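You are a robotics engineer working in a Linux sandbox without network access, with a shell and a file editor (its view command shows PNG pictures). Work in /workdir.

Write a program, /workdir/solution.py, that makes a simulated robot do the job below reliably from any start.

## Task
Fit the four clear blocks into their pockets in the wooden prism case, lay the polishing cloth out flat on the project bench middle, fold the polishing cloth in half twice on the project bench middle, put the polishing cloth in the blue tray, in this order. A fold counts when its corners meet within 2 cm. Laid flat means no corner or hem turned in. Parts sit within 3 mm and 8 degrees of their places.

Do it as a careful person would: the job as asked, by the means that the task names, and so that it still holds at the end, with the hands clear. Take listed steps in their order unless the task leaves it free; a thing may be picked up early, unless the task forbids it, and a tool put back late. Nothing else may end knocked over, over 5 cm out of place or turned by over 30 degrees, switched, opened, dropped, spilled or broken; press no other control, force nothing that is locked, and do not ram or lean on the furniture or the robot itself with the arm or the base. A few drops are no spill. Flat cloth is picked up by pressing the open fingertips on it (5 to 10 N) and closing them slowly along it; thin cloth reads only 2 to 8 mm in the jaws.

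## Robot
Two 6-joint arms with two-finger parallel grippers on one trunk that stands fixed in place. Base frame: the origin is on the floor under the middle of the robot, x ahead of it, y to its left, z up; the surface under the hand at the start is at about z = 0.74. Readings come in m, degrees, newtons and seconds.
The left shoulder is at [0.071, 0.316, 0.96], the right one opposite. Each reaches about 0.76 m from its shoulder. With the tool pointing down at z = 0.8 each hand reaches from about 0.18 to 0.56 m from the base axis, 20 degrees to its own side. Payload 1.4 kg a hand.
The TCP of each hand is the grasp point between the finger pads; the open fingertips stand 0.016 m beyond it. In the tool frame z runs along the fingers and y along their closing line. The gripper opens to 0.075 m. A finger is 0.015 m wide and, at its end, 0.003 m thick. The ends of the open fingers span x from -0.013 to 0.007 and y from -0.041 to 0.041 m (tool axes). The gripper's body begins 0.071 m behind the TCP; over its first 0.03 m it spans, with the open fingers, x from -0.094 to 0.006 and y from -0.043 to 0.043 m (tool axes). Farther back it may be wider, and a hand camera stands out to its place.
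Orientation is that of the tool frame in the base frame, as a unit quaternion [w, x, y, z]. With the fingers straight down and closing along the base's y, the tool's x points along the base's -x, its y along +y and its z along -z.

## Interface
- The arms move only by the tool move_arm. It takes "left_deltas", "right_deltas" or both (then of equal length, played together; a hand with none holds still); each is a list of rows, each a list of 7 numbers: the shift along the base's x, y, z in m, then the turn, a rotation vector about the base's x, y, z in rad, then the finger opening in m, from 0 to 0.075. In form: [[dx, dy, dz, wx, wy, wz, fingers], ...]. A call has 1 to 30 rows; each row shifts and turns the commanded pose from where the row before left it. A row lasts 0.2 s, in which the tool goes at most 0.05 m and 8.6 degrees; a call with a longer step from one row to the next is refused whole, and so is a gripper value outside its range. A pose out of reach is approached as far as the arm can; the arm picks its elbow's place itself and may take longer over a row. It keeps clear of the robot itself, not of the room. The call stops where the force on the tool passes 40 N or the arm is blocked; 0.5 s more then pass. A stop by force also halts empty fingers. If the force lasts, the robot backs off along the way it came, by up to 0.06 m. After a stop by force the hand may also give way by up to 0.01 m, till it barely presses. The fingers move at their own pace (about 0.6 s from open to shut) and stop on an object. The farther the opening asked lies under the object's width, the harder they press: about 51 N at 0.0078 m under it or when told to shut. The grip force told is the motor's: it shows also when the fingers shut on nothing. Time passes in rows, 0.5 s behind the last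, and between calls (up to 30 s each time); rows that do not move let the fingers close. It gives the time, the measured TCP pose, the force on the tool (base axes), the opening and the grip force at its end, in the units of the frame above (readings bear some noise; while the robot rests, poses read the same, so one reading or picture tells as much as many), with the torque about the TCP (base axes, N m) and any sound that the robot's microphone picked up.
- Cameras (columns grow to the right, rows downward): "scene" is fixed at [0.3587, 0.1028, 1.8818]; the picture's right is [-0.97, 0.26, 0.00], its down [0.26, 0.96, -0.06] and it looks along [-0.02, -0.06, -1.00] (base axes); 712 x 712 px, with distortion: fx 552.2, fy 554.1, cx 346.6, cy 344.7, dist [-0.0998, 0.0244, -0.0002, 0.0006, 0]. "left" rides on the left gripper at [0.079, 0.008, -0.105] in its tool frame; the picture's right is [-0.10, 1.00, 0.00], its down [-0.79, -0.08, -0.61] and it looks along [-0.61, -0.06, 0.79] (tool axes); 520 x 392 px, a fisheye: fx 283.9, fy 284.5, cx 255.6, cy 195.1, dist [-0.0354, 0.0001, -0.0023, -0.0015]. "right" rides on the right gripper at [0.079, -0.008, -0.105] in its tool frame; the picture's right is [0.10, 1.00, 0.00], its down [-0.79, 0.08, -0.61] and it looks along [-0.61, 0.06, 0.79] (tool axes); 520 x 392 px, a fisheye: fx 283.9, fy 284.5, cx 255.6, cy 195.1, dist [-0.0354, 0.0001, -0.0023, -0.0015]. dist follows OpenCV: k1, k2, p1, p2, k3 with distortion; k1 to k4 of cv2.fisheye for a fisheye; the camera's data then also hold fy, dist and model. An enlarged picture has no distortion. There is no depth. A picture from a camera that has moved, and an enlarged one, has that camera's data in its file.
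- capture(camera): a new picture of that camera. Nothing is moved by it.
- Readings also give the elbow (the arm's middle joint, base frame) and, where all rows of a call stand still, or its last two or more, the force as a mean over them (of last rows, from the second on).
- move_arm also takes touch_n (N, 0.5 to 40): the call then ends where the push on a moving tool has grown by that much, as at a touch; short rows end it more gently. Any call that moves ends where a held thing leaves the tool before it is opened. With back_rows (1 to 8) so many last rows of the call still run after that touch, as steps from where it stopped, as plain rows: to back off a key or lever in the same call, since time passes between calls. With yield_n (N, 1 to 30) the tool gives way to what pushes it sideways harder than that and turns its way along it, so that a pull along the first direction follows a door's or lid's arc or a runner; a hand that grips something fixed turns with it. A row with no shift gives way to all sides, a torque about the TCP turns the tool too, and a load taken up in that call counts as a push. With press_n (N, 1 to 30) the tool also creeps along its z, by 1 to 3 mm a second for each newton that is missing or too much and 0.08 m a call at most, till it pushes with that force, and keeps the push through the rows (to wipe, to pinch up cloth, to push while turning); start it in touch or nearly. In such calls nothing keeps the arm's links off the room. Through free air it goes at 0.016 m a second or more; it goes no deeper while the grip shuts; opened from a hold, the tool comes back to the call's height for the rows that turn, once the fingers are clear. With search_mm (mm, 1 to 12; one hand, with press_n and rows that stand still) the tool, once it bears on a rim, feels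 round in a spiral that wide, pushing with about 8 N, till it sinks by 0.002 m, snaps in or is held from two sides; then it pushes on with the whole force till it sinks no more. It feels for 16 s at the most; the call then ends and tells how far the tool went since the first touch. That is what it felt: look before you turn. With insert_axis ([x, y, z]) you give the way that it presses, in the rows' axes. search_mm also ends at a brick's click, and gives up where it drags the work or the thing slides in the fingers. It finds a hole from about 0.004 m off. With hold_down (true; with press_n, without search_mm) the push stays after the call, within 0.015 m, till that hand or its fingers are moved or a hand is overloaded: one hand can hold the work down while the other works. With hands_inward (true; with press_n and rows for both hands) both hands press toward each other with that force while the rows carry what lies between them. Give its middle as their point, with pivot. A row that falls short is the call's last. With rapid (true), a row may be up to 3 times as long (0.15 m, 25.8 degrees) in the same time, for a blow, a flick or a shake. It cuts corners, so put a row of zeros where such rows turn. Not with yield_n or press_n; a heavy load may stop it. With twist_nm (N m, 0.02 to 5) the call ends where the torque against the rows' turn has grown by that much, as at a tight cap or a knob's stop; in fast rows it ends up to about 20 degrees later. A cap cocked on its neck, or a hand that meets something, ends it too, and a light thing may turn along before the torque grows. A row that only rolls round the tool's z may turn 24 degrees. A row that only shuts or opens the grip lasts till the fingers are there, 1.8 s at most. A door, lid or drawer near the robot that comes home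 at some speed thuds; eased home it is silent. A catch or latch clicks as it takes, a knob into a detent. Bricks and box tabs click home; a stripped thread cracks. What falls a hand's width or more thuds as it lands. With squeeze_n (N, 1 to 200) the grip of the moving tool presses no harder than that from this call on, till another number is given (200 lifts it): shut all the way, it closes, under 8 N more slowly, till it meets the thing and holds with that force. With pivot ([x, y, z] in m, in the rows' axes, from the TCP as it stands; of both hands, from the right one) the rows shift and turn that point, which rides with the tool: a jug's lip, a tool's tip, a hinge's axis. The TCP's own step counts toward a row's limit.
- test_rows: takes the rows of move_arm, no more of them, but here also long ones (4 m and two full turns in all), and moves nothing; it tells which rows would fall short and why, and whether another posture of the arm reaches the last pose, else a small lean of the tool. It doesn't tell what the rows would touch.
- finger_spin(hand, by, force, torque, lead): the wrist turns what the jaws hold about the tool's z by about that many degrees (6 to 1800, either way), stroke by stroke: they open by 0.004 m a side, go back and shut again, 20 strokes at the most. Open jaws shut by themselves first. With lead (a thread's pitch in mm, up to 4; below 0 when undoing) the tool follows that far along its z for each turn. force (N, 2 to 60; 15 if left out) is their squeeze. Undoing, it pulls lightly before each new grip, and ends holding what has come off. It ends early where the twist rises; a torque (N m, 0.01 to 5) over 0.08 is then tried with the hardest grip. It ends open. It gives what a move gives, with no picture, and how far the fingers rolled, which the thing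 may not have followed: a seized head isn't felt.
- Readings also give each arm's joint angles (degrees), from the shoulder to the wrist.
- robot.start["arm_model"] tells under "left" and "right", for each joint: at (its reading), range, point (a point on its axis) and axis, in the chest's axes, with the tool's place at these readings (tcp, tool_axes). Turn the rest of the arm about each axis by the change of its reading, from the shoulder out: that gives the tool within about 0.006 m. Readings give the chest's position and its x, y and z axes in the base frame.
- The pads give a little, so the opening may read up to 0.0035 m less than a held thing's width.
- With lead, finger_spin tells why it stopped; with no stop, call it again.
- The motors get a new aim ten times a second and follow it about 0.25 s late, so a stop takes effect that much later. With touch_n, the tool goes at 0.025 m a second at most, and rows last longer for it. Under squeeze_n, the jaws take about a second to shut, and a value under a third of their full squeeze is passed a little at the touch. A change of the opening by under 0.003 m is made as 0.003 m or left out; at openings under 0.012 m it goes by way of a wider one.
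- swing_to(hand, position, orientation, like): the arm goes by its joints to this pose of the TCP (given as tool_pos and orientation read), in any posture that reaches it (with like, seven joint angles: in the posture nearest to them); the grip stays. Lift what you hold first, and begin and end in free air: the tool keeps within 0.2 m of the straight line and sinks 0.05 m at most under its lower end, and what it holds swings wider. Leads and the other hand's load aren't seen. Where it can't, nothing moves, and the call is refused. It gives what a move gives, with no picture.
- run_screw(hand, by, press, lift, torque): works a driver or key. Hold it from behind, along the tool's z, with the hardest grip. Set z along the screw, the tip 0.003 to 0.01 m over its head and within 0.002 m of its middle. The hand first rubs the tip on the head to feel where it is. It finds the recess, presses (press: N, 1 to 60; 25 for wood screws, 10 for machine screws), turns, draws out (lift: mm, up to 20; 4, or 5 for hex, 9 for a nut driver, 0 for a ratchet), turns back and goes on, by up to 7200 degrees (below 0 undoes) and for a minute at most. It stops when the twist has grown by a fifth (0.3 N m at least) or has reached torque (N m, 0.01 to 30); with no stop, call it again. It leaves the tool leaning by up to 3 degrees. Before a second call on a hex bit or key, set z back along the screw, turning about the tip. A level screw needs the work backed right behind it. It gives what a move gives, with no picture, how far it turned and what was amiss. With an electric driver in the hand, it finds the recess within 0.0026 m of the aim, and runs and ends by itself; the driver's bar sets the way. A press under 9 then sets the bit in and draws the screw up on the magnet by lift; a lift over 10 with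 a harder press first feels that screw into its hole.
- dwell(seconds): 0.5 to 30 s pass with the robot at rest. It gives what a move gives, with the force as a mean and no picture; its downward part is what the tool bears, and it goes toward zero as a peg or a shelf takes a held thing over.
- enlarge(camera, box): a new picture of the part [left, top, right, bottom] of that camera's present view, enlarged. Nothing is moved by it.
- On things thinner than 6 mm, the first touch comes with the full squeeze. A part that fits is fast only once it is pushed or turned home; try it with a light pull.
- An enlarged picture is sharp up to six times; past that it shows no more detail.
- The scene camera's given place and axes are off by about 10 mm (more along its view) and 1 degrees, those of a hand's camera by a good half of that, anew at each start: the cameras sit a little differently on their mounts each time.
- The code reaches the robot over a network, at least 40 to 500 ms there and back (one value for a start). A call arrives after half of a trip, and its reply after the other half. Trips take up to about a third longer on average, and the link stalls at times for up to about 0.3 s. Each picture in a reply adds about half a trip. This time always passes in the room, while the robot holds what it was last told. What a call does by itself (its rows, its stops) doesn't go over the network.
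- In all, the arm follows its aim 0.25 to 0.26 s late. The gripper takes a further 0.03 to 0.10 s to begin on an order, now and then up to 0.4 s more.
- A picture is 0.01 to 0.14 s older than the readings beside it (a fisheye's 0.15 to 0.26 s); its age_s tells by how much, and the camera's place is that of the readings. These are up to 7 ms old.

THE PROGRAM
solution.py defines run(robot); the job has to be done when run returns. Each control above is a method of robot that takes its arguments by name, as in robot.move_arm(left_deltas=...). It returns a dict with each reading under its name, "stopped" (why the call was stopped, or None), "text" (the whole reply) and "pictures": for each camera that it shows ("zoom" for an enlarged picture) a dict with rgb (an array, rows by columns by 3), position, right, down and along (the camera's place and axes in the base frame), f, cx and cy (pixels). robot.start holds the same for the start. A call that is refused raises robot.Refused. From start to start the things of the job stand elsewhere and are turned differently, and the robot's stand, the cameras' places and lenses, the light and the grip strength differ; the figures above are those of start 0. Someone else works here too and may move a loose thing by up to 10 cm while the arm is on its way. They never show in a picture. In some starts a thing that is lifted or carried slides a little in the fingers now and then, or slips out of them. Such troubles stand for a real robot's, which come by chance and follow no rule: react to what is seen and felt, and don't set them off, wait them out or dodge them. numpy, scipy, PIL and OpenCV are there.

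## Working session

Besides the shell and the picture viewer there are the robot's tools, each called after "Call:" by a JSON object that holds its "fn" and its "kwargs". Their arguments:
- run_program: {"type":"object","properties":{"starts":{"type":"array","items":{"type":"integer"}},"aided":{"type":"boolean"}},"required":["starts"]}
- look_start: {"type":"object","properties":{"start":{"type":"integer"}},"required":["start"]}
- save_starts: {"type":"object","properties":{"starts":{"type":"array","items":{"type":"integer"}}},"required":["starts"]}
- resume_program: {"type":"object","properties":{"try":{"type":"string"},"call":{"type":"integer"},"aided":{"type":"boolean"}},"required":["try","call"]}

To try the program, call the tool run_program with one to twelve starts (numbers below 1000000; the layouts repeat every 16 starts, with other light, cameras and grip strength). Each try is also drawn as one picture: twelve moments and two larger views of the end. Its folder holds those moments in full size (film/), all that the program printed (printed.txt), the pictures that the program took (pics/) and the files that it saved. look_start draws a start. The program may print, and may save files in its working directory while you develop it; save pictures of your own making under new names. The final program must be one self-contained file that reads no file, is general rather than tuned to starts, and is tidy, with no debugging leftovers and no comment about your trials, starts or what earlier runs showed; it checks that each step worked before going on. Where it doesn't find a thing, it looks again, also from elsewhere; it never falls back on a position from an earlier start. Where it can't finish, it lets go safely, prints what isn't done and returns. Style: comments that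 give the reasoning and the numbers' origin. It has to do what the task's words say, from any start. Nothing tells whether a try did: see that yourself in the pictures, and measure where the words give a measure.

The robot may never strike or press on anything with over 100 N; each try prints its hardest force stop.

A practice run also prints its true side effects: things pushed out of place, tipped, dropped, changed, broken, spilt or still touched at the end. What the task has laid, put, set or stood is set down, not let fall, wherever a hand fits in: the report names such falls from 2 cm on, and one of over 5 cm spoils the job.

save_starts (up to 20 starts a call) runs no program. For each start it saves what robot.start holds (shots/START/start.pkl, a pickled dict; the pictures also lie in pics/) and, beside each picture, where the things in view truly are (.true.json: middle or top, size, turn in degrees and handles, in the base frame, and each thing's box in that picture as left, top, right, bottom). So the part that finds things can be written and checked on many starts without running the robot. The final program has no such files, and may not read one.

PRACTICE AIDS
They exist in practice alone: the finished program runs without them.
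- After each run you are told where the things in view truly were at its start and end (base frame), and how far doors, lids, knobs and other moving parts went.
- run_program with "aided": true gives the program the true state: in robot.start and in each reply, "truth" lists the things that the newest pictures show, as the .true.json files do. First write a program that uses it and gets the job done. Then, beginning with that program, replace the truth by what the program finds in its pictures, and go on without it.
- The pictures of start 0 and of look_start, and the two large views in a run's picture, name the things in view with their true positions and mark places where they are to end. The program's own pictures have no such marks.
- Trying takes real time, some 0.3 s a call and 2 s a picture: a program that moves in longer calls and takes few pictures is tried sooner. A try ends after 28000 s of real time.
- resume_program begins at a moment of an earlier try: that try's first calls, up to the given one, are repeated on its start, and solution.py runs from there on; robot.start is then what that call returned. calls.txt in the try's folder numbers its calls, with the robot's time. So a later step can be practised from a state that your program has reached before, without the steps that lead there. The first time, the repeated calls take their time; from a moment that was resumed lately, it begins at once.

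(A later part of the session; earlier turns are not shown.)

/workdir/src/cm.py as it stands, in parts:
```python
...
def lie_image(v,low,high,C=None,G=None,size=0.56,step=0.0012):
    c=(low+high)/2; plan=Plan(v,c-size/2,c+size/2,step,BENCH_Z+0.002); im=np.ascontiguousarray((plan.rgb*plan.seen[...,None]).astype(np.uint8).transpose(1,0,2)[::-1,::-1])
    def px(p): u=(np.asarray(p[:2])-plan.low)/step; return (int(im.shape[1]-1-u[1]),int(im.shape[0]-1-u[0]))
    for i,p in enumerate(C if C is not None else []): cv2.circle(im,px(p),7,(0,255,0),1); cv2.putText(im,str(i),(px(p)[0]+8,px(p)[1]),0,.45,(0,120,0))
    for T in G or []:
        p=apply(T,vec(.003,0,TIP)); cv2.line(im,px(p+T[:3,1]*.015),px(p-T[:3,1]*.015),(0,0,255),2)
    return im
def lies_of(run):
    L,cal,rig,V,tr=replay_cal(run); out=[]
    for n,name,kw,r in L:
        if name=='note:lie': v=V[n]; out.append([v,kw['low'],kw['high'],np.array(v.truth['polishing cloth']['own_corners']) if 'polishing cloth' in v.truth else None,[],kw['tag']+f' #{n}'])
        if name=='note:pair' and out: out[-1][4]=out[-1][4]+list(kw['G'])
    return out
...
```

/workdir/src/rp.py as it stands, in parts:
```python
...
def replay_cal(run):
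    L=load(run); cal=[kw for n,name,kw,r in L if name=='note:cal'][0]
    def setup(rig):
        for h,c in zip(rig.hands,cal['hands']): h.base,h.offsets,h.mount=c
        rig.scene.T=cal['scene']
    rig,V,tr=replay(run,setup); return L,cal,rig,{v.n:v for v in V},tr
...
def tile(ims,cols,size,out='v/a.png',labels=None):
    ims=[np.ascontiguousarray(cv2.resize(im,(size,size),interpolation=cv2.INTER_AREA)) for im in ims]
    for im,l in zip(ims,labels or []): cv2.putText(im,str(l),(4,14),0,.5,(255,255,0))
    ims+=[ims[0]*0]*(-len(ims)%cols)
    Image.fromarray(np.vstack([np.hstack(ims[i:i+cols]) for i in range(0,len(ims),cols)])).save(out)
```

```bash
cd /workdir && cat src/k_clothhands.py; cat src/m_run.py
```

```text
# ---------------------------------------------------------------------------
# Handling cloth. Moves are given for the fingertips; the hands lean as their reach demands.
# ---------------------------------------------------------------------------

FINGERTIP = vec(0.004, 0, TIP)
PINCH_SPAN = 0.04       # a narrower pinch often fails to raise a pleat in this cloth
PINCH_FORCE = 8.0
ANY_FACING = np.arange(-150, 151, 30) * DEG

# Where the fingertips are to be. `roll` tips the wrist to the right of `facing`; `lean` is free if not given.
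Goal = namedtuple("Goal", "tip facing roll lean", defaults=(0.0, None))


def fingertip(T):
    return apply(T, FINGERTIP)


def tip_pose(goal, facing, lean):
    R = turn(along(facing) * goal.roll) @ tool_axes(facing, lean)
    return pose(R, goal.tip - R @ FINGERTIP)


def goal_of(T):
    facing, roll = wrap(heading(T[:3, 1]) - math.pi / 2), math.asin(T[2, 1])
    return Goal(fingertip(T), facing, roll, math.atan2(T[:3, 2] @ along(facing), -T[2, 2] / math.cos(roll)))


def stance_of(T):
    return vec(*goal_of(T)[1::2])


class ClothHands:
    def __init__(self, place):
        self.place, self.rig, self.room = place, place.rig, place.room
        self.facing_play = 30 * DEG     # how freely a hand may turn off the facing of its goal
        self.missed = []                # where pinches came up empty since the cloth was last laid
        self.bench_felt = {hand: [] for hand in self.rig.hands}     # how far over the bench each pinch seemed to end

    def strain(self, hand, goal, stance, other=None):
        """How awkward a stance (facing, lean) is at a goal; from 50 on it can't be taken.
        `other` is the bulk of the other arm."""
        T = tip_pose(goal, *stance)
        q = hand.joints(T)
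        margins = vec((spare(q) - 2 * DEG) / (12 * DEG), self_clearance(q) / 0.02,
                      (self.room.body_clearance(hand, T) - 0.005) / 0.02,
                      1 if other is None else (space_between(hand.bulk(T), other) - 0.015) / 0.04)
        leaning = (stance[1] - 10 * DEG) / (40 * DEG) if goal.lean is None else (stance[1] - goal.lean) / (8 * DEG)
        return ((wrap(stance[0] - goal.facing) / self.facing_play) ** 2 + leaning ** 2
                + 3 * (np.maximum(0, 1 - margins) ** 2).sum() + 50 * (margins.min() < 0))

    def best_stance(self, hand, goal, near=None, other=None):
        """(strain, stance) at a goal; the search starts from the stance `near`."""
        def best_of(stances):
            return min((self.strain(hand, goal, stance, other), *stance) for stance in stances)

        best = best_of([(goal.facing, goal.lean or 0.0)] + ([] if near is None else [near]))
        if best[0] > 50 or near is None:
            best = min(best, best_of(itertools.product(goal.facing + vec(-50, -25, 0, 25, 50) * DEG, np.arange(-16, 90, 11) * DEG)))
        for step in vec(8, 4, 2) * DEG:
            while (nearby := best_of(best[1:] + step * np.array([[1, 0], [-1, 0], [0, 1], [0, -1]])))[0] < best[0]:
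                best = nearby
        return best[0], vec(*best[1:])

    def poses_for(self, goals, near=None):
        """The summed strain and the tool poses for {hand: goal}, with the arms clear of each other."""
        stances, strains = {hand: near and stance_of(near[hand]) for hand in goals}, {}
        bulks = {}
        for hand in list(goals) * len(goals):
            other = next((bulk for owner, bulk in bulks.items() if owner is not hand), None)
            strains[hand], stances[hand] = self.best_stance(hand, goals[hand], stances[hand], other)
            bulks[hand] = hand.bulk(tip_pose(goals[hand], *stances[hand]))
            if len(bulks) == 2 and space_between(*bulks.values()) > 0.055:
                break
        return sum(strains.values()), {hand: tip_pose(goals[hand], *stances[hand]) for hand in goals}

    def steady(self, stations):
        """A hand that changes its lean twists what it has pinched. Finds for each hand the way round and the one
        lean that suit all stations best; gives the strain, and the stations with that filled in."""
        options = {}
        for hand in stations[0]:
            rated = []
            for sense, lean in itertools.product((1, -1), np.arange(-20, 46, 5) * DEG):
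                goals = [Goal(tip, facing + (sense < 0) * math.pi, roll * sense, lean) for tip, facing, roll, _ in (s[hand] for s in stations)]
                rated.append((sum(self.strain(hand, goal, goal[1::2]) for goal in goals) + (lean / (60 * DEG)) ** 2, goals))
            options[hand] = [(strain, goals, [hand.bulk(tip_pose(goal, *goal[1::2])) for goal in goals])
                             for strain, goals in sorted(rated, key=lambda option: option[0])[:12]]

        def together(pair):
            spaces = [space_between(*bulks) for bulks in zip(*(option[2] for option in pair))] if len(pair) == 2 else []
            return sum(option[0] for option in pair) + sum(3 * max(0, 1 - (space - 0.015) / 0.04) ** 2 + 50 * (space < 0.015) for space in spaces)

        best = min(itertools.product(*options.values()), key=together)
        return together(best), [dict(zip(options, goals)) for goals in zip(*(option[1] for option in best))]

    def lead(self, *stations, speed=0.12):
        """Leads hands together through stations, each {hand: goal}. Says whether they got there."""
        hands = list(stations[0])
        poses, ways = {hand: hand.aim for hand in hands}, {hand: [] for hand in hands}
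        last = np.array([np.hstack(goal_of(hand.aim)[:3]) for hand in hands])
        for station in stations:
            end = np.array([np.hstack(station[hand][:3]) for hand in hands])
            end[:, 3] = last[:, 3] + wrap(end[:, 3] - last[:, 3])
            pieces = int(max(np.linalg.norm((end - last)[:, :3], axis=1).max() / 0.06, np.abs(end - last)[:, 3].max() / (15 * DEG))) + 1
            for marks in np.linspace(last, end, pieces + 1)[1:]:
                goals = {hand: Goal(mark[:3], *mark[3:], station[hand].lean) for hand, mark in zip(hands, marks)}
                onward = self.poses_for(goals, poses)[1]
                strain = sum(self.strain(hand, goals[hand], stance_of(T)) for hand, T in onward.items())  #dev
                if strain > 50:  #dev
                    log('  strained', marks.ravel(), [stance_of(T) / DEG for T in onward.values()])
                rows = max(rows_needed(poses[hand], onward[hand], speed) for hand in hands)
                for hand in hands:
                    ways[hand] += line(poses[hand], onward[hand], rows=rows)
                poses = onward
            last = end
        return self.follow({hand: eased(hand.aim, way) for hand, way in ways.items()})

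    def follow(self, ways):
        """Plays ways to their end. The robot stops when a pleat settles in the jaws just as when it slips out;
        the hands go on in both cases, and the next picture tells how the cloth lies."""
        for _ in range(4):
            stopped = self.rig.play(ways)
            if stopped:  #dev
                log('  STOP', stopped, [l for l in self.rig.robot.last['text'].split('\n') if 'row' in l], [hand.opening for hand in ways])
            if not stopped or "left the" not in stopped:
                break
            row = np.argmin(sum(np.array([np.linalg.norm(gap(hand.at, T)[:3]) for T in way]) for hand, way in ways.items()))
            ways = {hand: way[row:] for hand, way in ways.items()}
        return not stopped

    def grip_for(self, hand, lie, point, facing):
        """(strain, pose) of the pinch nearest to a point of the outline that has both fingertips 8 mm inside it."""
        spots = at_height(box_points((-0.06, -0.06, 0), (0.06, 0.06, 0), (61, 61, 1))[:, :2] + point[:2], BENCH_Z)
        # Leaning as far as the bench allows, a hand reaches 0.63 m from its shoulder.
        costs = np.linalg.norm(spots[:, :2] - point[:2], axis=1) + 3 * np.maximum(0, np.linalg.norm((spots - hand.shoulder)[:, :2], axis=1) - 0.63)
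        for place in self.missed:
            costs += np.maximum(0, 0.02 - np.linalg.norm(spots[:, :2] - place, axis=1)) * 2
        tip, stance = spots[np.argmin(costs + (lie.depth(spots) < 0.015))], None
        for _ in range(2):
            strain, stance = self.best_stance(hand, Goal(tip, facing), stance)
            across = along(stance[0] + math.pi / 2) * (PINCH_SPAN / 2 + 0.0015)
            tip = spots[np.argmin(costs + 20 * np.maximum(0, 0.008 - np.minimum(lie.depth(spots + across), lie.depth(spots - across))))]
        T = tip_pose(Goal(tip, facing), *stance)
        blocked = self.room.clearance(apply(raised(T, 0.004), finger_points(PINCH_SPAN)), bench=False) < 0.003
        return strain + 50 * (blocked or lie.depth(tip[None])[0] < 0.004), T

    def holds(self, hand):
        """Shut on nothing the jaws read 0; one pleat of this cloth reads 1.6 mm."""
        return hand.opening > 0.0007

    def hover(self, poses, span=PINCH_SPAN):
        """Takes hands through free air to just over their pinches."""
        goals = {hand: goal_of(raised(T, 0.085))._replace(lean=None) for hand, T in poses.items()}
        over = self.poses_for(goals, poses)[1]
        if self.rig.play({hand: free_way(self.room, hand, hand.aim, T) for hand, T in over.items()}, dict.fromkeys(over, span)):
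            log('  STOP hover', [l for l in self.rig.robot.last['text'].split('\n') if 'row' in l])  #dev
            for hand in [*over, *over]:     # the arms were in each other's way
                self.place.travel(hand, over[hand], span)

    def feel_bench(self, hand, T):
        """The cameras tell an arm's height only to about 6 mm. Fingertips that press on the cloth at T tell
        it to 1 mm, unless it lies in a thick heap there; so the median of all pinches counts."""
        felt = self.bench_felt[hand]
        allowed_for = np.median(felt or [0])
        felt.append(fingertip(hand.at)[2] - fingertip(T)[2] + allowed_for)
        change = allowed_for - np.median(felt)
        hand.base, hand.aim = raised(hand.base, change), raised(hand.aim, change)

    def pinch(self, poses, force=PINCH_FORCE):
        """Presses the open fingertips on the cloth and shuts them slowly; says whether they all hold it."""
        rig, poses = self.rig, dict(poses)
        self.lead({hand: goal_of(raised(T, 0.035)) for hand, T in poses.items()}, {hand: goal_of(raised(T, 0.012)) for hand, T in poses.items()})
        ways = {}
        for hand, T in poses.items():
            log('   miss', (gap(raised(T, 0.012), hand.at) * S6).round(1))
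            poses[hand] = T = shifted(T, -np.clip(gap(hand.aim, hand.at)[:3], -0.004, 0.004) * vec(1, 1, 0))
            ways[hand] = line(hand.aim, T, rows=2) + line(T, hand.pressing(T, force), rows=3)
        if rig.play({hand: way + way[-1:] * 9 for hand, way in ways.items()}, {hand: hand.grip * np.r_[np.ones(6), np.linspace(1, 0, 8)] for hand in ways}):
            log('  STOP pinch', rig.robot.last['stopped'])
            rig.play({hand: way[-1:] * 4 for hand, way in ways.items()}, {hand: np.linspace(hand.opening, 0, 4) for hand in ways})
        else:
            for hand, T in poses.items():
                log('   felt', hand.side, (gap(T, hand.at) * S6).round(1))
                self.feel_bench(hand, T)
        for hand, T in poses.items():  #dev
            log('  ', rig.robot.n, hand.side, 'shut', (gap(T, hand.at) * S6).round(1), 'F', hand.force, hand.opening, rig.robot.last[hand.side + '_grasp_force'], (stance_of(T) / DEG).round())
        self.follow({hand: line(hand.aim, T, rows=2) + [raised(T, 0.012)] for hand, T in poses.items()})
        log('   up', [hand.opening for hand in poses])
        return all(map(self.holds, poses))

    def undo_pinch(self, outward, span=PINCH_SPAN):
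        """Sets pinched cloth down and opens the jaws while they press on it, which pulls the pleat flat.
        Each hand gives way in its direction `outward`, so that its inner finger stays where it is."""
        if any(fingertip(hand.aim)[2] > BENCH_Z + 0.03 for hand in outward):
            return self.let_go(*outward)
        ways, jaws = {}, np.r_[0, 0, 0, np.linspace(0.014, span + 0.004, 5), [span + 0.004] * 5]
        for hand, direction in outward.items():
            T = raised(hand.aim, BENCH_Z - fingertip(hand.aim)[2])
            across = T[:3, 1] * (T[:3, 1] @ direction)
            steps = [shifted(T, across * opening / 2) for opening in jaws[2:9]]
            ways[hand] = [T, hand.pressing(T, PINCH_FORCE / 2)] + [hand.pressing(step, PINCH_FORCE) for step in steps]
            ways[hand] += [steps[-1]] + line(steps[-1], raised(steps[-1], 0.04), rows=3)
        if self.rig.play(ways, {hand: jaws for hand in ways}):
            log('  STOP undo', self.rig.robot.last['stopped'])
            self.let_go(*outward, span=span)

    def stretch(self, span):
        """Moves the hands apart till the cloth between them is taut, which shows as their lag behind their
        aims (about 2 N at 6 mm each). Gives the distance of the fingertips with that pull eased."""
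        left, right = self.rig.hands
        apart = unit(fingertip(left.aim) - fingertip(right.aim))
        while True:
            distance = (fingertip(left.at) - fingertip(right.at)) @ apart
            lag = (fingertip(left.aim) - fingertip(right.aim)) @ apart - distance
            if lag > 0.012 or distance > 1.4 * SIDE or not (self.holds(left) and self.holds(right)):
                return distance - 0.25 * lag
            step = 0.009 + max(0, span - distance) / 2
            if not self.lead({hand: goal_of(shifted(hand.aim, apart * hand.sign * step)) for hand in (left, right)}, speed=0.08):
                return distance

    def let_go(self, *hands, span=PINCH_SPAN):
        """Opens the jaws and draws the fingers out along themselves."""
        self.rig.play({hand: [hand.aim] * 4 for hand in hands}, {hand: np.linspace(0.014, span, 4) for hand in hands})
        self.lead({hand: goal_of(shifted(hand.aim, 0.02 * EZ - 0.04 * hand.aim[:3, 2])) for hand in hands})

    def stroke(self, hand, T, outward, strokes, force):
        """Presses the fingertips on cloth at T and works the jaws while one finger stays where it is and the
        other moves `outward`. `strokes` lists the openings gone through, in steps of about 6 mm."""
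        side = np.sign(T[:3, 1] @ outward)
        self.hover({hand: T}, strokes[0])
        self.lead({hand: goal_of(raised(T, 0.035))}, {hand: goal_of(raised(T, 0.016))})
        goal, steps, jaws = goal_of(T), [], []
        for start, end in zip(strokes, strokes[1:]):
            # Tipped by 0.8 degrees, the wrist puts most of its push on the finger that stays.
            goal = goal._replace(roll=side * np.sign(end - start) * 0.8 * DEG)
            openings = np.linspace(start, end, round(abs(end - start) / 0.006) + 1)
            steps += [tip_pose(goal._replace(tip=goal.tip + side * T[:3, 1] * abs(opening - start) / 2), goal.facing, goal.lean)
                      for opening in [*openings, end]]
            goal, jaws = goal._replace(tip=fingertip(steps[-1])), [*jaws, *openings, end]
        pressed = [hand.pressing(step, force) for step in steps]
        way = line(hand.aim, steps[0], rows=2) + line(steps[0], pressed[0], rows=2) + pressed + line(steps[-1], raised(steps[-1], 0.04), rows=4)
        self.rig.play({hand: way}, {hand: np.r_[jaws[:1] * 4, jaws, jaws[-1:] * 4]})

    def across(self, tips, direction):
        """The strain and the hand and its pose for the first of these places, with the jaws closing in this direction."""
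        self.facing_play = 8 * DEG
        strain, stations = min((self.steady([{hand: Goal(tip, heading(direction) + math.pi / 2)} for tip in tips])
                                for hand in self.rig.hands), key=lambda option: option[0])
        return strain, *self.poses_for(stations[0])[1].popitem()

    def shove(self, grips, middle, to, turned=0.0, spread=0.0, span=OPEN):
        """Slides and turns cloth under the open fingertips; its plies hold to each other better than to the
        bench. `grips` gives each hand its place on the cloth and the facings it may have there. The cloth's
        `middle` is to go `to`, and each hand moves outward by `spread` meanwhile."""
        def goal(hand, facing, share):
            carried = pose(turn(EZ * turned * share), middle + (to - middle) * share + 0.004 * EZ)
            arm = grips[hand][0] - middle
            return Goal(apply(carried, arm + unit(arm) * spread * share), facing + turned * share)

        def goals(facings, share):
            return {hand: goal(hand, facing, share) for hand, facing in zip(grips, facings)}

        self.facing_play = 5 * DEG
        handiest = [sorted(facings, key=lambda facing: sum(self.best_stance(hand, goal(hand, facing, share))[0] for share in (0, 0.5, 1)))[:3]
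                    for hand, (_, facings) in grips.items()]
        facings = min(itertools.product(*handiest), key=lambda facings: sum(self.poses_for(goals(facings, share))[0] for share in (0, 0.5, 1)))
        log(' shove', [hand.side for hand in grips], round(turned / DEG), round(spread * 1e3), np.round(np.array(facings) / DEG), [round(self.poses_for(goals(facings, share))[0], 1) for share in (0, 0.5, 1)])
        reach = max(np.linalg.norm(place - middle) for place, _ in grips.values())
        count = int(max(abs(turned) / (4.5 * DEG), (np.linalg.norm(to - middle) + abs(turned) * reach + 3 * spread) / 0.014)) + 1
        steps = []
        for share in np.arange(count + 1) / count:
            steps.append(self.poses_for(goals(facings, share), steps[-1] if steps else None)[1])
        self.hover(steps[0], span)
        self.lead({hand: goal_of(raised(T, 0.014)) for hand, T in steps[0].items()})
        ways = {}
        for hand in grips:
            pressed = [hand.pressing(step[hand], 7) for step in steps]
            ways[hand] = (line(hand.aim, steps[0][hand], rows=2) + line(steps[0][hand], pressed[0], rows=3) + pressed[1:] + pressed[-1:]
                          + line(steps[-1][hand], raised(steps[-1][hand], 0.04), rows=4))
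        self.follow(ways)


# ---------------------------------------------------------------------------
# The job
# ---------------------------------------------------------------------------

def run(robot):
    place = Place(Rig(robot))
    cloth = ClothJob(place)
    to_do = ["fit the blocks into the case", "lay out the cloth and fold it twice", "put the cloth in the tray"]
    try:
        place.get_ready()
        log('ready', robot.n, _tm.time() - robot.t0)
        BlockJob(place).work()
        log('blocks done', robot.n, _tm.time() - robot.t0)
        to_do.pop(0)
        cloth.make_room()
        lie = cloth.lay_out_and_fold()
        to_do.pop(0)
        cloth.put_away(lie)
        to_do.pop(0)
    except Exception as trouble:        # whatever it is, the hands must still be emptied and withdrawn
        print(f"Stopped, as {trouble}. Not done: {'; '.join(to_do)}.")
        log(__import__('traceback').format_exc())
    for tidy_up in (place.let_go_safely, cloth.tray_back, place.park):
        try:
            tidy_up()
        except (Trouble, robot.Refused) as trouble:
            print(f"Not tidied up, as {trouble}.")
    log('end', robot.n, _tm.time() - robot.t0)
```

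```bash
cd /workdir && python3 - <<'E'
import glob,cv2,numpy as np,os
L=[(42,355),(32,456),(32,606),(46,369),(46,537),(37,342),(37,442),(37,607)]
ims=[]
for s,n in L:
    fs=sorted(glob.glob(f'runs/070_start{s}/pics/*_zoom.png'))
    f=min(fs,key=lambda f:abs(int(os.path.basename(f)[:3])-n))
    im=cv2.resize(cv2.imread(f),(500,500)); cv2.putText(im,f'{s} {os.path.basename(f)}',(5,20),0,0.6,(0,0,255),2); ims.append(im)
cv2.imwrite('v/a.png',np.vstack([np.hstack(ims[:4]),np.hstack(ims[4:])]))
E
```

```text
(no output)
```

View /workdir/v/a.png

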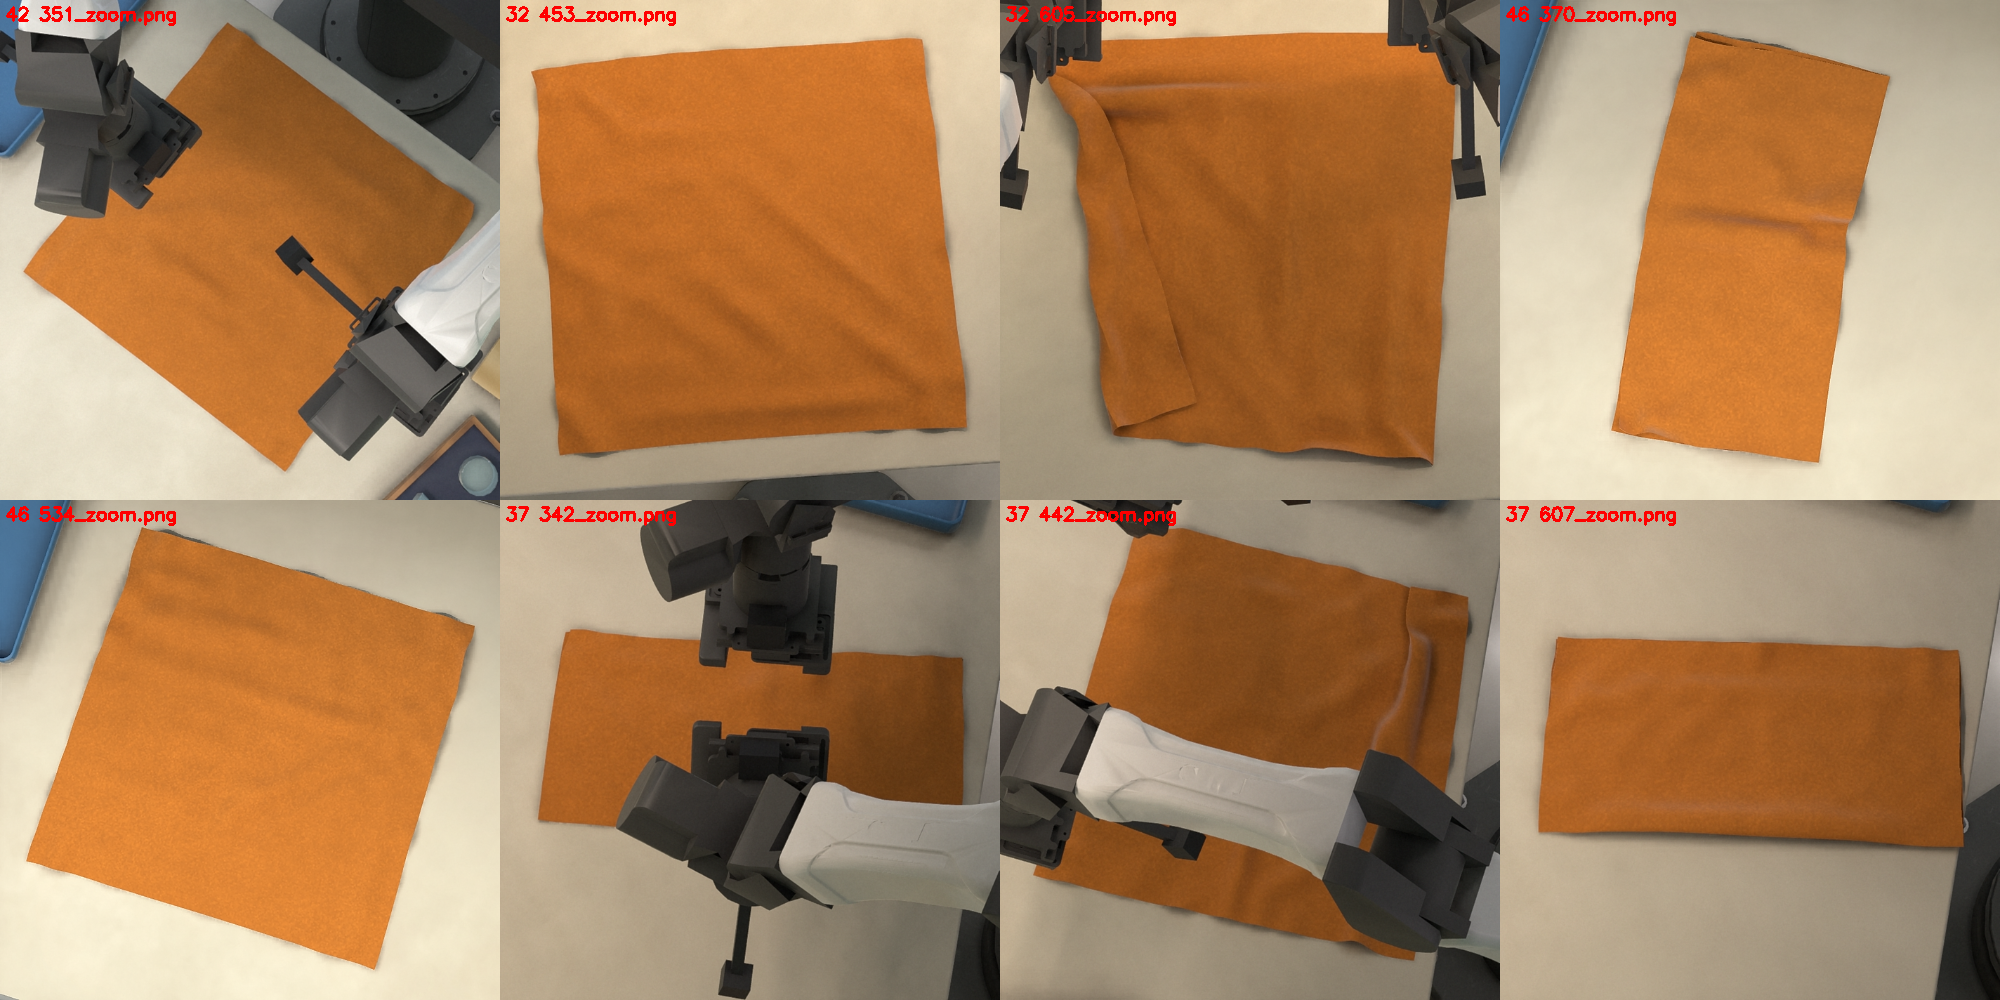

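```bash
cd /workdir/src && cat > z90.py <<'E'
from cm import *
ims=[];labels=[]
for s in (42,32,46,37):
    for o in lies_of(f'/workdir/runs/070_start{s}'):
        if o[5].startswith(('fold2','tray')):
            ims.append(lie_image(*o[:3],size=0.28,step=0.0006)); labels.append(f's{s} {o[5]}')
tile(ims,4,470,'/workdir/v/a.png',labels)
E
time python3 z90.py
```

```text
real	0m25.851s
user	0m23.038s
sys	0m1.019s
```

View /workdir/v/a.png

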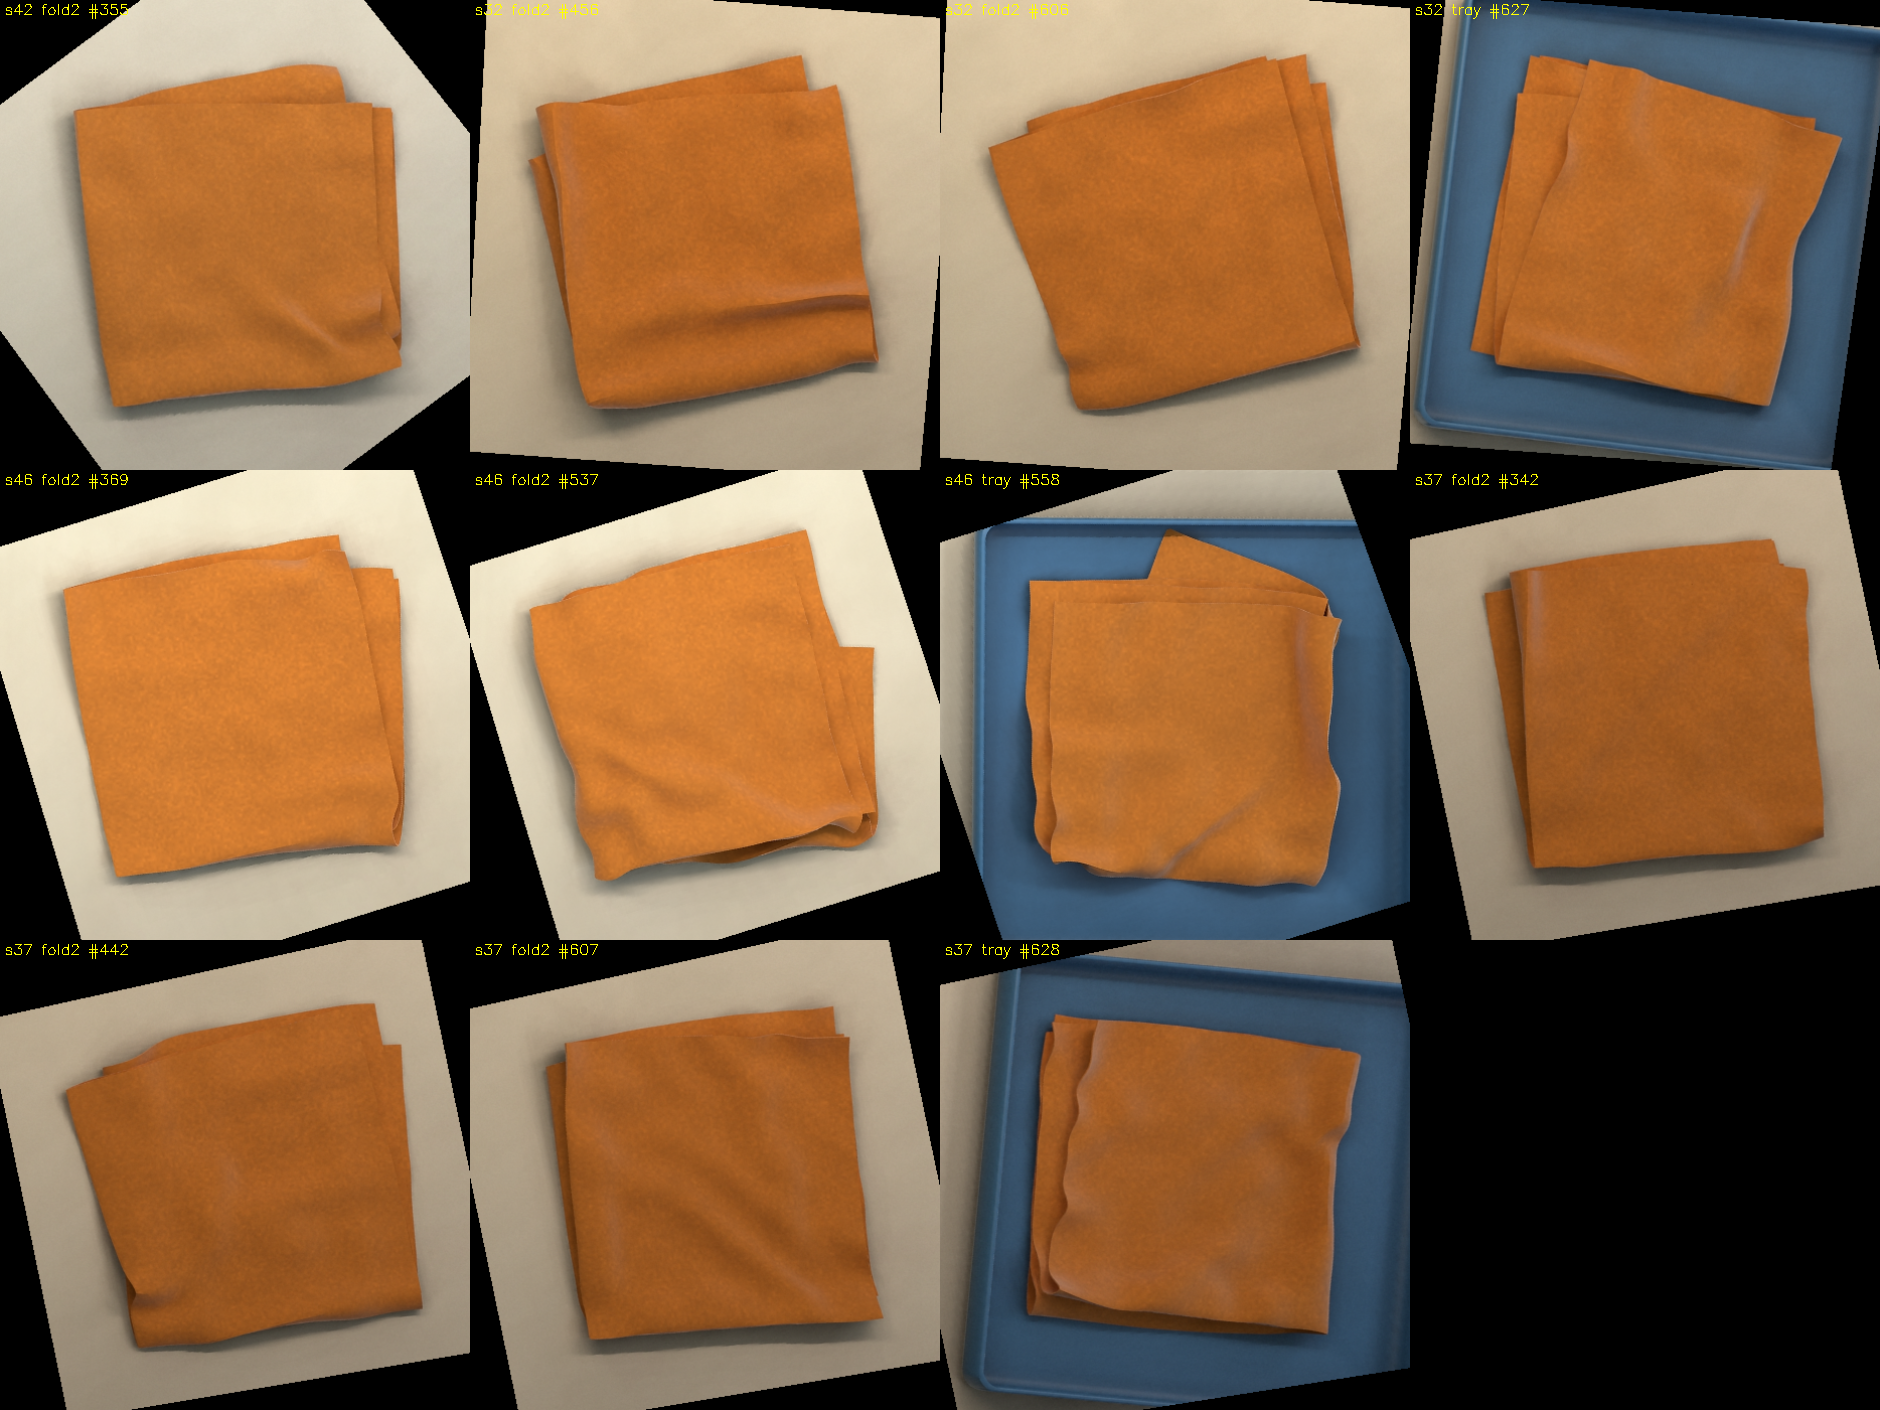

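```bash
cd /workdir/src && cat rp.py | head -60; cat f_blocks.py g_plan.py
```

```text
import sys,json,time,glob; sys.path.insert(0,'/workdir/src'); from load import *
for f in sorted(glob.glob('/workdir/src/[a-z]_*.py'))+['/workdir/src/dev.py']: exec(compile(open(f).read(),f,'exec'))
class Fake: pass
def replay(run,setup=None):
    L=load(run); rb=Fake(); st=dict(L[0][3]); st['pictures']={c:pic(p) for c,p in st['pictures'].items()}; rb.start=st
    rig=Rig(rb); out=[]; truth={t['name']:t for t in st.get('truth',[])}; what=None
    if setup: setup(rig)
    for n,name,kw,r in L[1:]:
        if name=='note:target': what=kw['what']
        if 'left_tool_pos' in r: rig.note(r)
        truth.update({t['name']:t for t in r.get('truth',[])})
        if name in('capture','enlarge'):
            p=pic(list(r['pictures'].values())[0]); h={'left':rig.left,'right':rig.right}.get(kw['camera'])
            v=h.own_view(p) if h else View(p)
            if not h: v.T=rig.scene.T
            v.what=what; what=None; v.n=n; v.hand=h; v.truth=dict(truth); v.file=p['file']; out.append(v)
    return rig,out,truth
def tpose(t): return level_pose(*t['centre'][:2],BENCH_Z,t['yaw']*DEG)
NAMES={'triangle':'triangular prism','half-round':'half-round block','oblong':'oblong block','round':'round block'}
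def replay6(s):
    C=pickle.load(open('/workdir/v/cal6.pkl','rb'))[s]
    def setup(rig):
        for h,c in zip(rig.hands,C[0]): h.base,h.offsets,h.mount=c
        rig.scene.T=C[1]
    return replay(f'/workdir/runs/006_start{s}',setup)+(C,)
def replay_cal(run):
    L=load(run); cal=[kw for n,name,kw,r in L if name=='note:cal'][0]
    def setup(rig):
        for h,c in zip(rig.hands,cal['hands']): h.base,h.offsets,h.mount=c
        rig.scene.T=cal['scene']
    rig,V,tr=replay(run,setup); return L,cal,rig,{v.n:v for v in V},tr
def draw(v,shape,T,k=1):
    im=cv2.resize(v.rgb,None,fx=k,fy=k,interpolation=cv2.INTER_CUBIC)
    p,_,_=shape.edges(apply(inverse(T),v.T[:3,3]))
    for u in v.project(apply(T,p)): cv2.circle(im,tuple(np.round((u+.5)*k-.5).astype(int)),1,(255,0,0),-1)
    return im
def tile(ims,cols,size,out='v/a.png',labels=None):
    ims=[np.ascontiguousarray(cv2.resize(im,(size,size),interpolation=cv2.INTER_AREA)) for im in ims]
    for im,l in zip(ims,labels or []): cv2.putText(im,str(l),(4,14),0,.5,(255,255,0))
    ims+=[ims[0]*0]*(-len(ims)%cols)
    Image.fromarray(np.vstack([np.hstack(ims[i:i+cols]) for i in range(0,len(ims),cols)])).save(out)


# ---------------------------------------------------------------------------
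# Finding the clear blocks. They tint what lies behind them blue-green, so their outline is a step in
# colour; the pose is the one whose outline has that step all round, in all views.
# ---------------------------------------------------------------------------

COARSE_BLOCKS = {name: block_shape(name, 0.0065) for name in BLOCKS}


def top_of(name):
    """The upper part of a block, which stands out light against the foam once it is seated."""
    prism = block_shape(name)
    prism.cue, prism.wire = darkness, [column[prism.wire[0][:, 2] > 0.003] for column in prism.wire]
    return prism


BLOCK_TOPS = {name: top_of(name) for name in BLOCKS}


def tint_steps(view, blur):
    """The slope of the tint, scaled so that a clean step reads as its height. `blur` is in pixels."""
    image = cv2.GaussianBlur(lack_of_tint(view.rgb.astype(np.float32)), (0, 0), blur)
    steps = np.dstack(np.gradient(image)[::-1]) * blur * math.sqrt(2 * math.pi)
    known = np.ones(image.shape, np.float32) if view.blind is None else (view.blind == 0).astype(np.float32)
    known[[0, -1]] = known[:, [0, -1]] = 0
    return np.dstack([steps, known]).astype(np.float32)


def outline_scores(prism, R, p, views, steps):
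    """For many poses (R, p) at once: the share of the outline that lies on a step, from -1 to 1."""
    points, ways, first, second = prism.wire
    found, length = np.zeros(len(p)), np.full(len(p), 2.0)
    for view, image in zip(views, steps):
        eye = np.einsum("nji,nj->ni", R, view.T[:3, 3] - p)
        pose_of, k = np.nonzero((eye @ first.T - (points * first).sum(1)) * (eye @ second.T - (points * second).sum(1)) < 0)
        rays = points[k] - eye[pose_of]
        across = np.cross(ways[k], rays) / np.linalg.norm(rays, axis=1, keepdims=True)
        across *= np.sign((across * (first + second)[k]).sum(1))[:, None]
        to_camera = (view.T[:3, :3].T @ R)[pose_of]
        cells = np.clip(np.round(view.pixels_of(np.einsum("nij,nj->ni", to_camera, rays))), 0, view.size - 1).astype(int)
        normals = np.einsum("nij,nj->ni", to_camera[:, :2], across)
        values = image[cells[:, 1], cells[:, 0]]
        size = np.linalg.norm(normals, axis=1) + 1e-9
        step, aslant = (values[:, :2] * normals).sum(1) / size, cross2(values[:, :2], normals) / size
        # The faintest true edge, a block's near foot on the wood, is a step of about 0.04.
        found += np.bincount(pose_of, np.tanh((step - 0.7 * np.abs(aslant)) / 0.05) * size * values[:, 2], len(p))
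        length += np.bincount(pose_of, size * (0.3 + 0.7 * values[:, 2]), len(p))
    return found / length


def resting_guesses(name, spot, levels, count, random):
    """Poses in which a block may lie about a spot: on its base or a side, some propped on an edge."""
    sides = heading(sides_of(OUTLINES[name])[1].T)[random.integers(len(OUTLINES[name]), size=count)]
    if name == "half-round":
        sides[::2] = -math.pi / 2       # its one flat side is likelier than its many facets
    on_side = random.random(count) < 0.3
    props = random.uniform(-1, 1, (count, 3)) * vec(0.45, 0.45, 0) * (random.random((count, 1)) < 0.5)
    R = (Rotation.from_rotvec(props) * Rotation.from_euler(
        "zyz", np.c_[-sides, on_side * math.pi / 2, random.uniform(0, 2 * math.pi, count)])).as_matrix()
    heights = BENCH_Z + random.choice(levels, count) - (R[:, 2] @ BLOCKS[name].corners.T).min(1)
    return R, at_height(spot[:2] + random.normal(0, 0.007, (count, 2)), heights)


def best_pose(name, R, p, views, stages, random, spreads=FREE, axes=np.eye(3)):
    """Breeds the guesses (R, p) toward the best outline score. `stages` lists (blur in m, the
    views' steps at that blur). Gives the pose and its score."""
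    for blur, steps in stages:
        for _ in range(3):
            scores = outline_scores(COARSE_BLOCKS[name], R, p, views, steps)
            best = np.argsort(-scores)[:40]
            parents = best[(random.random(400) ** 2 * len(best)).astype(int)]
            change = random.normal(0, 1, (400, 6)) * spreads * blur * random.uniform(0.2, 1.2, (400, 1))
            R = np.r_[R[best], Rotation.from_rotvec(change[:, 3:] @ axes.T / 0.02).as_matrix() @ R[parents]]
            p = np.r_[p[best], p[parents] + change[:, :3] @ axes.T]
    return pose(R[0], p[0]), scores.max()


def stages_for(views, spot, blurs=(0.003, 0.0015, 0.0008)):
    scales = [view.f[0] / np.linalg.norm(view.T[:3, 3] - spot) for view in views]
    return [(blur, [tint_steps(view, max(1.2, blur * scale)) for view, scale in zip(views, scales)]) for blur in blurs]


def upright(T):
    """The same block with its own z upward: each outline is its own mirror image in x."""
    return T if T[2, 2] >= 0 else T @ pose(turn(EY * math.pi))


def identify(names, spot, levels, views, random):
    """Each named block's best pose about a spot, as {name: (share of its edges found, pose)}.
    `levels` are the heights over the bench of what it may rest on."""
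    stages, results = stages_for(views, spot), {}
    for name in names:
        starts = [best_pose(name, *resting_guesses(name, spot, levels, 5000, random), views, stages, random)[0]]
        if name == "oblong":        # on its side it is only 2 mm narrower and higher: try both
            starts.append(starts[0] @ pose(turn(EX * math.pi / 2)))
        T, share = max((fit_shape(BLOCKS[name], T, views, (0.002, 0.0012, 0.0008, 0.0006)) for T in starts), key=lambda fit: fit[1])
        results[name] = share, upright(T)
    return results


# ---------------------------------------------------------------------------
# Planning how to take a block and where to put it
# ---------------------------------------------------------------------------

PAD = vec(0.0004, 0, 0.009)     # the middle of the pad's last 14 mm (tool axes)
EVEN_LEAN = 18 * DEG            # at this lean the wedge of a finger stands symmetric
CARRY_HEIGHT = 0.046            # over the blocks on the board, and low enough for a slip to do no harm
# A seated block stands 11 mm deep in the foam; the fingertips keep 2.5 mm over that.
TIP_LEVEL = -BLOCK_HEIGHT / 2 + 0.0135

# For each block: the heading of a closing line, a point on it midway between the jaws, the width
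# there, and a cost for how poorly it holds. The half-round's corners come last.
JAW_LINES = {
    "triangle": [(a, along(a) * 0.0075, 0.045, 0.0) for a in vec(90, 210, 330) * DEG],
    "half-round": [(90 * DEG, EY * 0.002, 0.028, 0.0), (0.0, EY * -0.0105, 0.056, 4.0)],
    "oblong": [(90 * DEG, np.zeros(3), 0.028, 0.0), (0.0, np.zeros(3), 0.056, 0.3)],
    "round": [(a, np.zeros(3), 0.0373, 0.0) for a in np.arange(11.25, 180, 22.5) * DEG],
}

Grasp = namedtuple("Grasp", "tool width cost seats")    # tool: in the block's frame; seats: leaves its foot free
Move = namedtuple("Move", "cost grasp opening goal seats")


@functools.cache
def grasps_for(name, shallower=0.0):
    """All ways to hold a block. The jaws may turn to any angle about their closing line."""
    # Each line: its direction, middle, width and cost, and a direction in which the fingertips are to
    # end at a given level.
    lines = [(along(angle), middle, width, cost, EZ, TIP_LEVEL) for angle, middle, width, cost in JAW_LINES[name]]
    # To turn over a block that lies on its side: by its ends at half height, or by its two bases.
    if name == "half-round":
        lines.append((EX, np.zeros(3), 0.056, 2.0, EY, -0.0108))
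    else:
        lines += [(axis, middle, width, cost + 0.5, None, None) for axis, middle, width, cost, _, _ in lines]
    lines.append((EZ, np.zeros(3), BLOCK_HEIGHT, 3.0, None, None))
    grasps = []
    for axis, middle, width, cost, up, level in lines:
        for y, angle in itertools.product((axis, -axis), np.arange(0, 360, 6) * DEG):
            z = turn(y * angle) @ (EX if axis is EZ else -EZ)
            R = np.array([np.cross(y, z), y, z]).T
            tool = pose(R, middle - R @ PAD)
            if up is not None:
                tool = shifted(tool, up * (level - (apply(tool, FINGER[:4]) @ up).min()))
            if up is None or z @ up < -0.65:
                grasps.append(Grasp(shifted(tool, -z * shallower), width, cost, up is EZ))
    return grasps


def way_out(T):
    """Upward, as nearly as that keeps the jaws in the planes of what they straddle."""
    return unit(EZ - T[:3, 1] * T[2, 1])


def lowest_of(name, T):
    return apply(T, BLOCKS[name].corners)[:, 2].min()


def pose_cost(room, hand, T, opening, ignore):
    """How awkward it is to come down to the tool pose T with this opening; infinite if it can't be."""
    if T[2, 2] > -0.45:
        return math.inf
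    above = shifted(T, way_out(T) * 0.04)
    slack = min(spare(hand.joints(T)), spare(hand.joints(above)))
    if slack < 2 * DEG:
        return math.inf
    fingers = finger_points(opening)
    tips = room.clearance(apply(T, fingers), ignore)
    if tips < 0.0003:
        return math.inf
    tips = min(tips + 0.004, room.clearance(apply(between(T, above, 0.3), fingers), ignore))
    body = room.body_clearance(hand, T)
    if tips < 0.001 or body < 0.005 or self_clearance(hand.joints(T)) < 0:
        return math.inf
    lean = math.atan2(-T[2, 0], -T[2, 2])
    return (((lean - EVEN_LEAN / 2) / (25 * DEG)) ** 2 + max(0, 1 - slack / (15 * DEG)) * 1.5
            + max(0, 1 - body / 0.025) * 2 + max(0, 1 - tips / 0.004) + (T[2, 1] / 0.5) ** 2)


class Planner:
    """Chooses moves for one block, given where everything is now."""

    def __init__(self, room, hand, name):
        self.room, self.hand, self.name, self.known = room, hand, name, {}

    def cost(self, T, opening):
        key = (np.round(T[:3] * 2000).astype(int).tobytes(), round(opening, 4))
            self.known[key] = pose_cost(self.room, self.hand, T, opening, (self.name,))

    def picks(self, block, grasps):
        """(cost, grasp, opening) for the grasps that can take the block where it lies; the jaws
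        come down 8 mm wide of it on each side, or 4 mm where it is tight."""
        found = []
        for grasp in grasps:
            for extra, surcharge in ((0.016, 0.0), (0.008, 1.0)):
                cost = self.cost(block @ grasp.tool, grasp.width + extra)
                if cost < math.inf:
                    found.append((cost + grasp.cost + surcharge, grasp, grasp.width + extra))
                    break
        return sorted(found, key=lambda pick: pick[0])

    def seatings(self, grasp, pocket):
        """(cost, the block's pose) for each way round in which this grasp can seat it."""
        count = SYMMETRY[self.name]
        goals = [pocket @ pose(turn(EZ * 2 * math.pi * i / count)) for i in range(count)]
        costs = [(self.cost(goal @ grasp.tool, grasp.width + 0.006), goal) for goal in goals]
        return [(cost, goal) for cost, goal in costs if cost < math.inf]

    def roll_cost(self, A, B):
        return abs(self.hand.joints(A)[5] - self.hand.joints(B)[5]) / (180 * DEG)

    def direct_moves(self, block, pocket, grasps):
        return sorted((Move(cost + seating + self.roll_cost(block @ grasp.tool, goal @ grasp.tool), grasp, opening, goal, True)
                       for cost, grasp, opening in self.picks(block, [grasp for grasp in grasps if grasp.seats])
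                       for seating, goal in self.seatings(grasp, pocket)), key=lambda move: move.cost)

    def free_spots(self, near):
        """Level places for a block, well clear of all else and in easy reach, on the board or the bench."""
        room, spots = self.room, []
        for x, y in itertools.product(np.arange(room.front + 0.06, room.front + 0.42, 0.02), np.arange(0.15, room.left - 0.1, 0.02)):
            on_board = room.within("board", vec(x, y, 0)) > 0.03
            spot = vec(x, y, BENCH_Z + BOARD_HEIGHT * on_board)
            ring = at_height(np.r_[arc(0.035, 0, 315, 7), [[0, 0]]], 0.005) + spot
            space = room.clearance(ring, (self.name, "board") if on_board else (self.name,), bench=False)
            if space > 0.012:
                reach = np.linalg.norm(spot[:2] - self.hand.shoulder[:2])
                spots.append((((reach - 0.38) / 0.1) ** 2 + np.linalg.norm(spot - near) * 3 + (0.03 - space) * 60, spot))
        chosen = []
        for cost, spot in sorted(spots, key=lambda item: item[0]):
            if len(chosen) < 5 and all(np.linalg.norm(spot - other) > 0.06 for _, other in chosen):
                chosen.append((cost, spot))
        return chosen

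    def seating_grasps(self, pocket):
        """(cost, grasp) for the grasps that can seat the block, the best first."""
        return sorted(((min(cost for cost, _ in found) + grasp.cost, grasp) for grasp in grasps_for(self.name)
                       if grasp.seats for found in [self.seatings(grasp, pocket)] if found), key=lambda item: item[0])

    def detours(self, block, pocket, picks):
        """Moves that lay the block flat somewhere from where another grasp can seat it. A block that
        is turned over may be let go on its edge up to 30 degrees short: it then settles by itself."""
        seating = self.seating_grasps(pocket)[:12]
        tilts = [np.eye(3)]
        if block[2, 2] < 0.9:
            down = block[:3, :3].T @ -EZ
            tilts += [turn(unit(np.cross(down, -EZ)) * angle) for angle in vec(10, 20, 30) * DEG]
        moves = []
        for (spot_cost, spot), yaw in itertools.product(self.free_spots(block[:3, 3]), np.arange(0, 360, 30) * DEG):
            flat = level_pose(spot[0], spot[1], spot[2] + BLOCK_HEIGHT / 2, yaw)
            onward = min((cost + self.cost(flat @ grasp.tool, grasp.width + 0.016) for cost, grasp in seating), default=math.inf)
            for tilt, flip in itertools.product(tilts if onward < math.inf else [], (0, 1) if len(tilts) > 1 else (0,)):
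                turned = turn(EY * math.pi * flip)
                goal = pose(flat[:3, :3] @ (turned @ tilt.T if flip else tilt), flat[:3, 3])
                goal = raised(goal, spot[2] - lowest_of(self.name, goal))
                for cost, grasp, opening in picks:
                    cost += self.cost(goal @ grasp.tool, grasp.width + 0.008) + (1 - tilt[2, 2]) * 12
                    if cost < math.inf:
                        cost += self.roll_cost(block @ grasp.tool, goal @ grasp.tool)
                        moves.append(Move(cost + onward + spot_cost + 1, grasp, opening, goal, False))
        return sorted(moves, key=lambda move: move.cost)

    def moves(self, block, pocket):
        """The moves that bring the block nearer to its pocket, the best first. One that has fallen
        askew into a pocket can only be taken by what stands out of it."""
        for shallower in (0.0, 0.003, 0.006, 0.009):
            grasps = grasps_for(self.name, shallower)
            moves = self.direct_moves(block, pocket, grasps)
            if not moves or moves[0].cost > 4.5:
                moves += self.detours(block, pocket, self.picks(block, grasps)[:40 if block[2, 2] < 0.9 else 8])
            if moves:
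                break
        return sorted(moves, key=lambda move: move.cost)
```

```bash
cd /workdir/src && cat > z91.py <<'E'
from rp import *
L,cal,rig,V,tr=replay_cal('/workdir/runs/070_start40')
print([(n,name,kw.get('camera')) for n,name,kw,r in L if 60<n<100 and name in('capture','enlarge')])
L2,cal2,rig2,V2,tr2=replay_cal('/workdir/runs/070_start34')
ims=[V[n].rgb for n in sorted(V) if 62<n<90][:4]; labs=[str(n) for n in sorted(V) if 62<n<90][:4]
for n in sorted(V2):
    if n in (166,225,243,261,279,296) or 172<n<184: ims.append(V2[n].rgb); labs.append(f'34:{n}')
tile([np.ascontiguousarray(i.astype(np.uint8)) for i in ims],4,470,'/workdir/v/a.png',labs)
E
time python3 z91.py
```

```text
[(61, 'capture', 'scene'), (62, 'enlarge', 'scene'), (63, 'capture', 'scene'), (65, 'capture', 'scene'), (66, 'enlarge', 'scene'), (67, 'enlarge', 'scene'), (68, 'enlarge', 'scene'), (69, 'enlarge', 'scene'), (70, 'enlarge', 'scene'), (73, 'enlarge', 'left'), (76, 'enlarge', 'left'), (79, 'enlarge', 'left'), (82, 'enlarge', 'left'), (85, 'enlarge', 'left'), (88, 'enlarge', 'left'), (91, 'enlarge', 'left'), (94, 'enlarge', 'left'), (98, 'enlarge', 'left')]
real	0m13.519s
user	0m12.691s
sys	0m0.750s
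```

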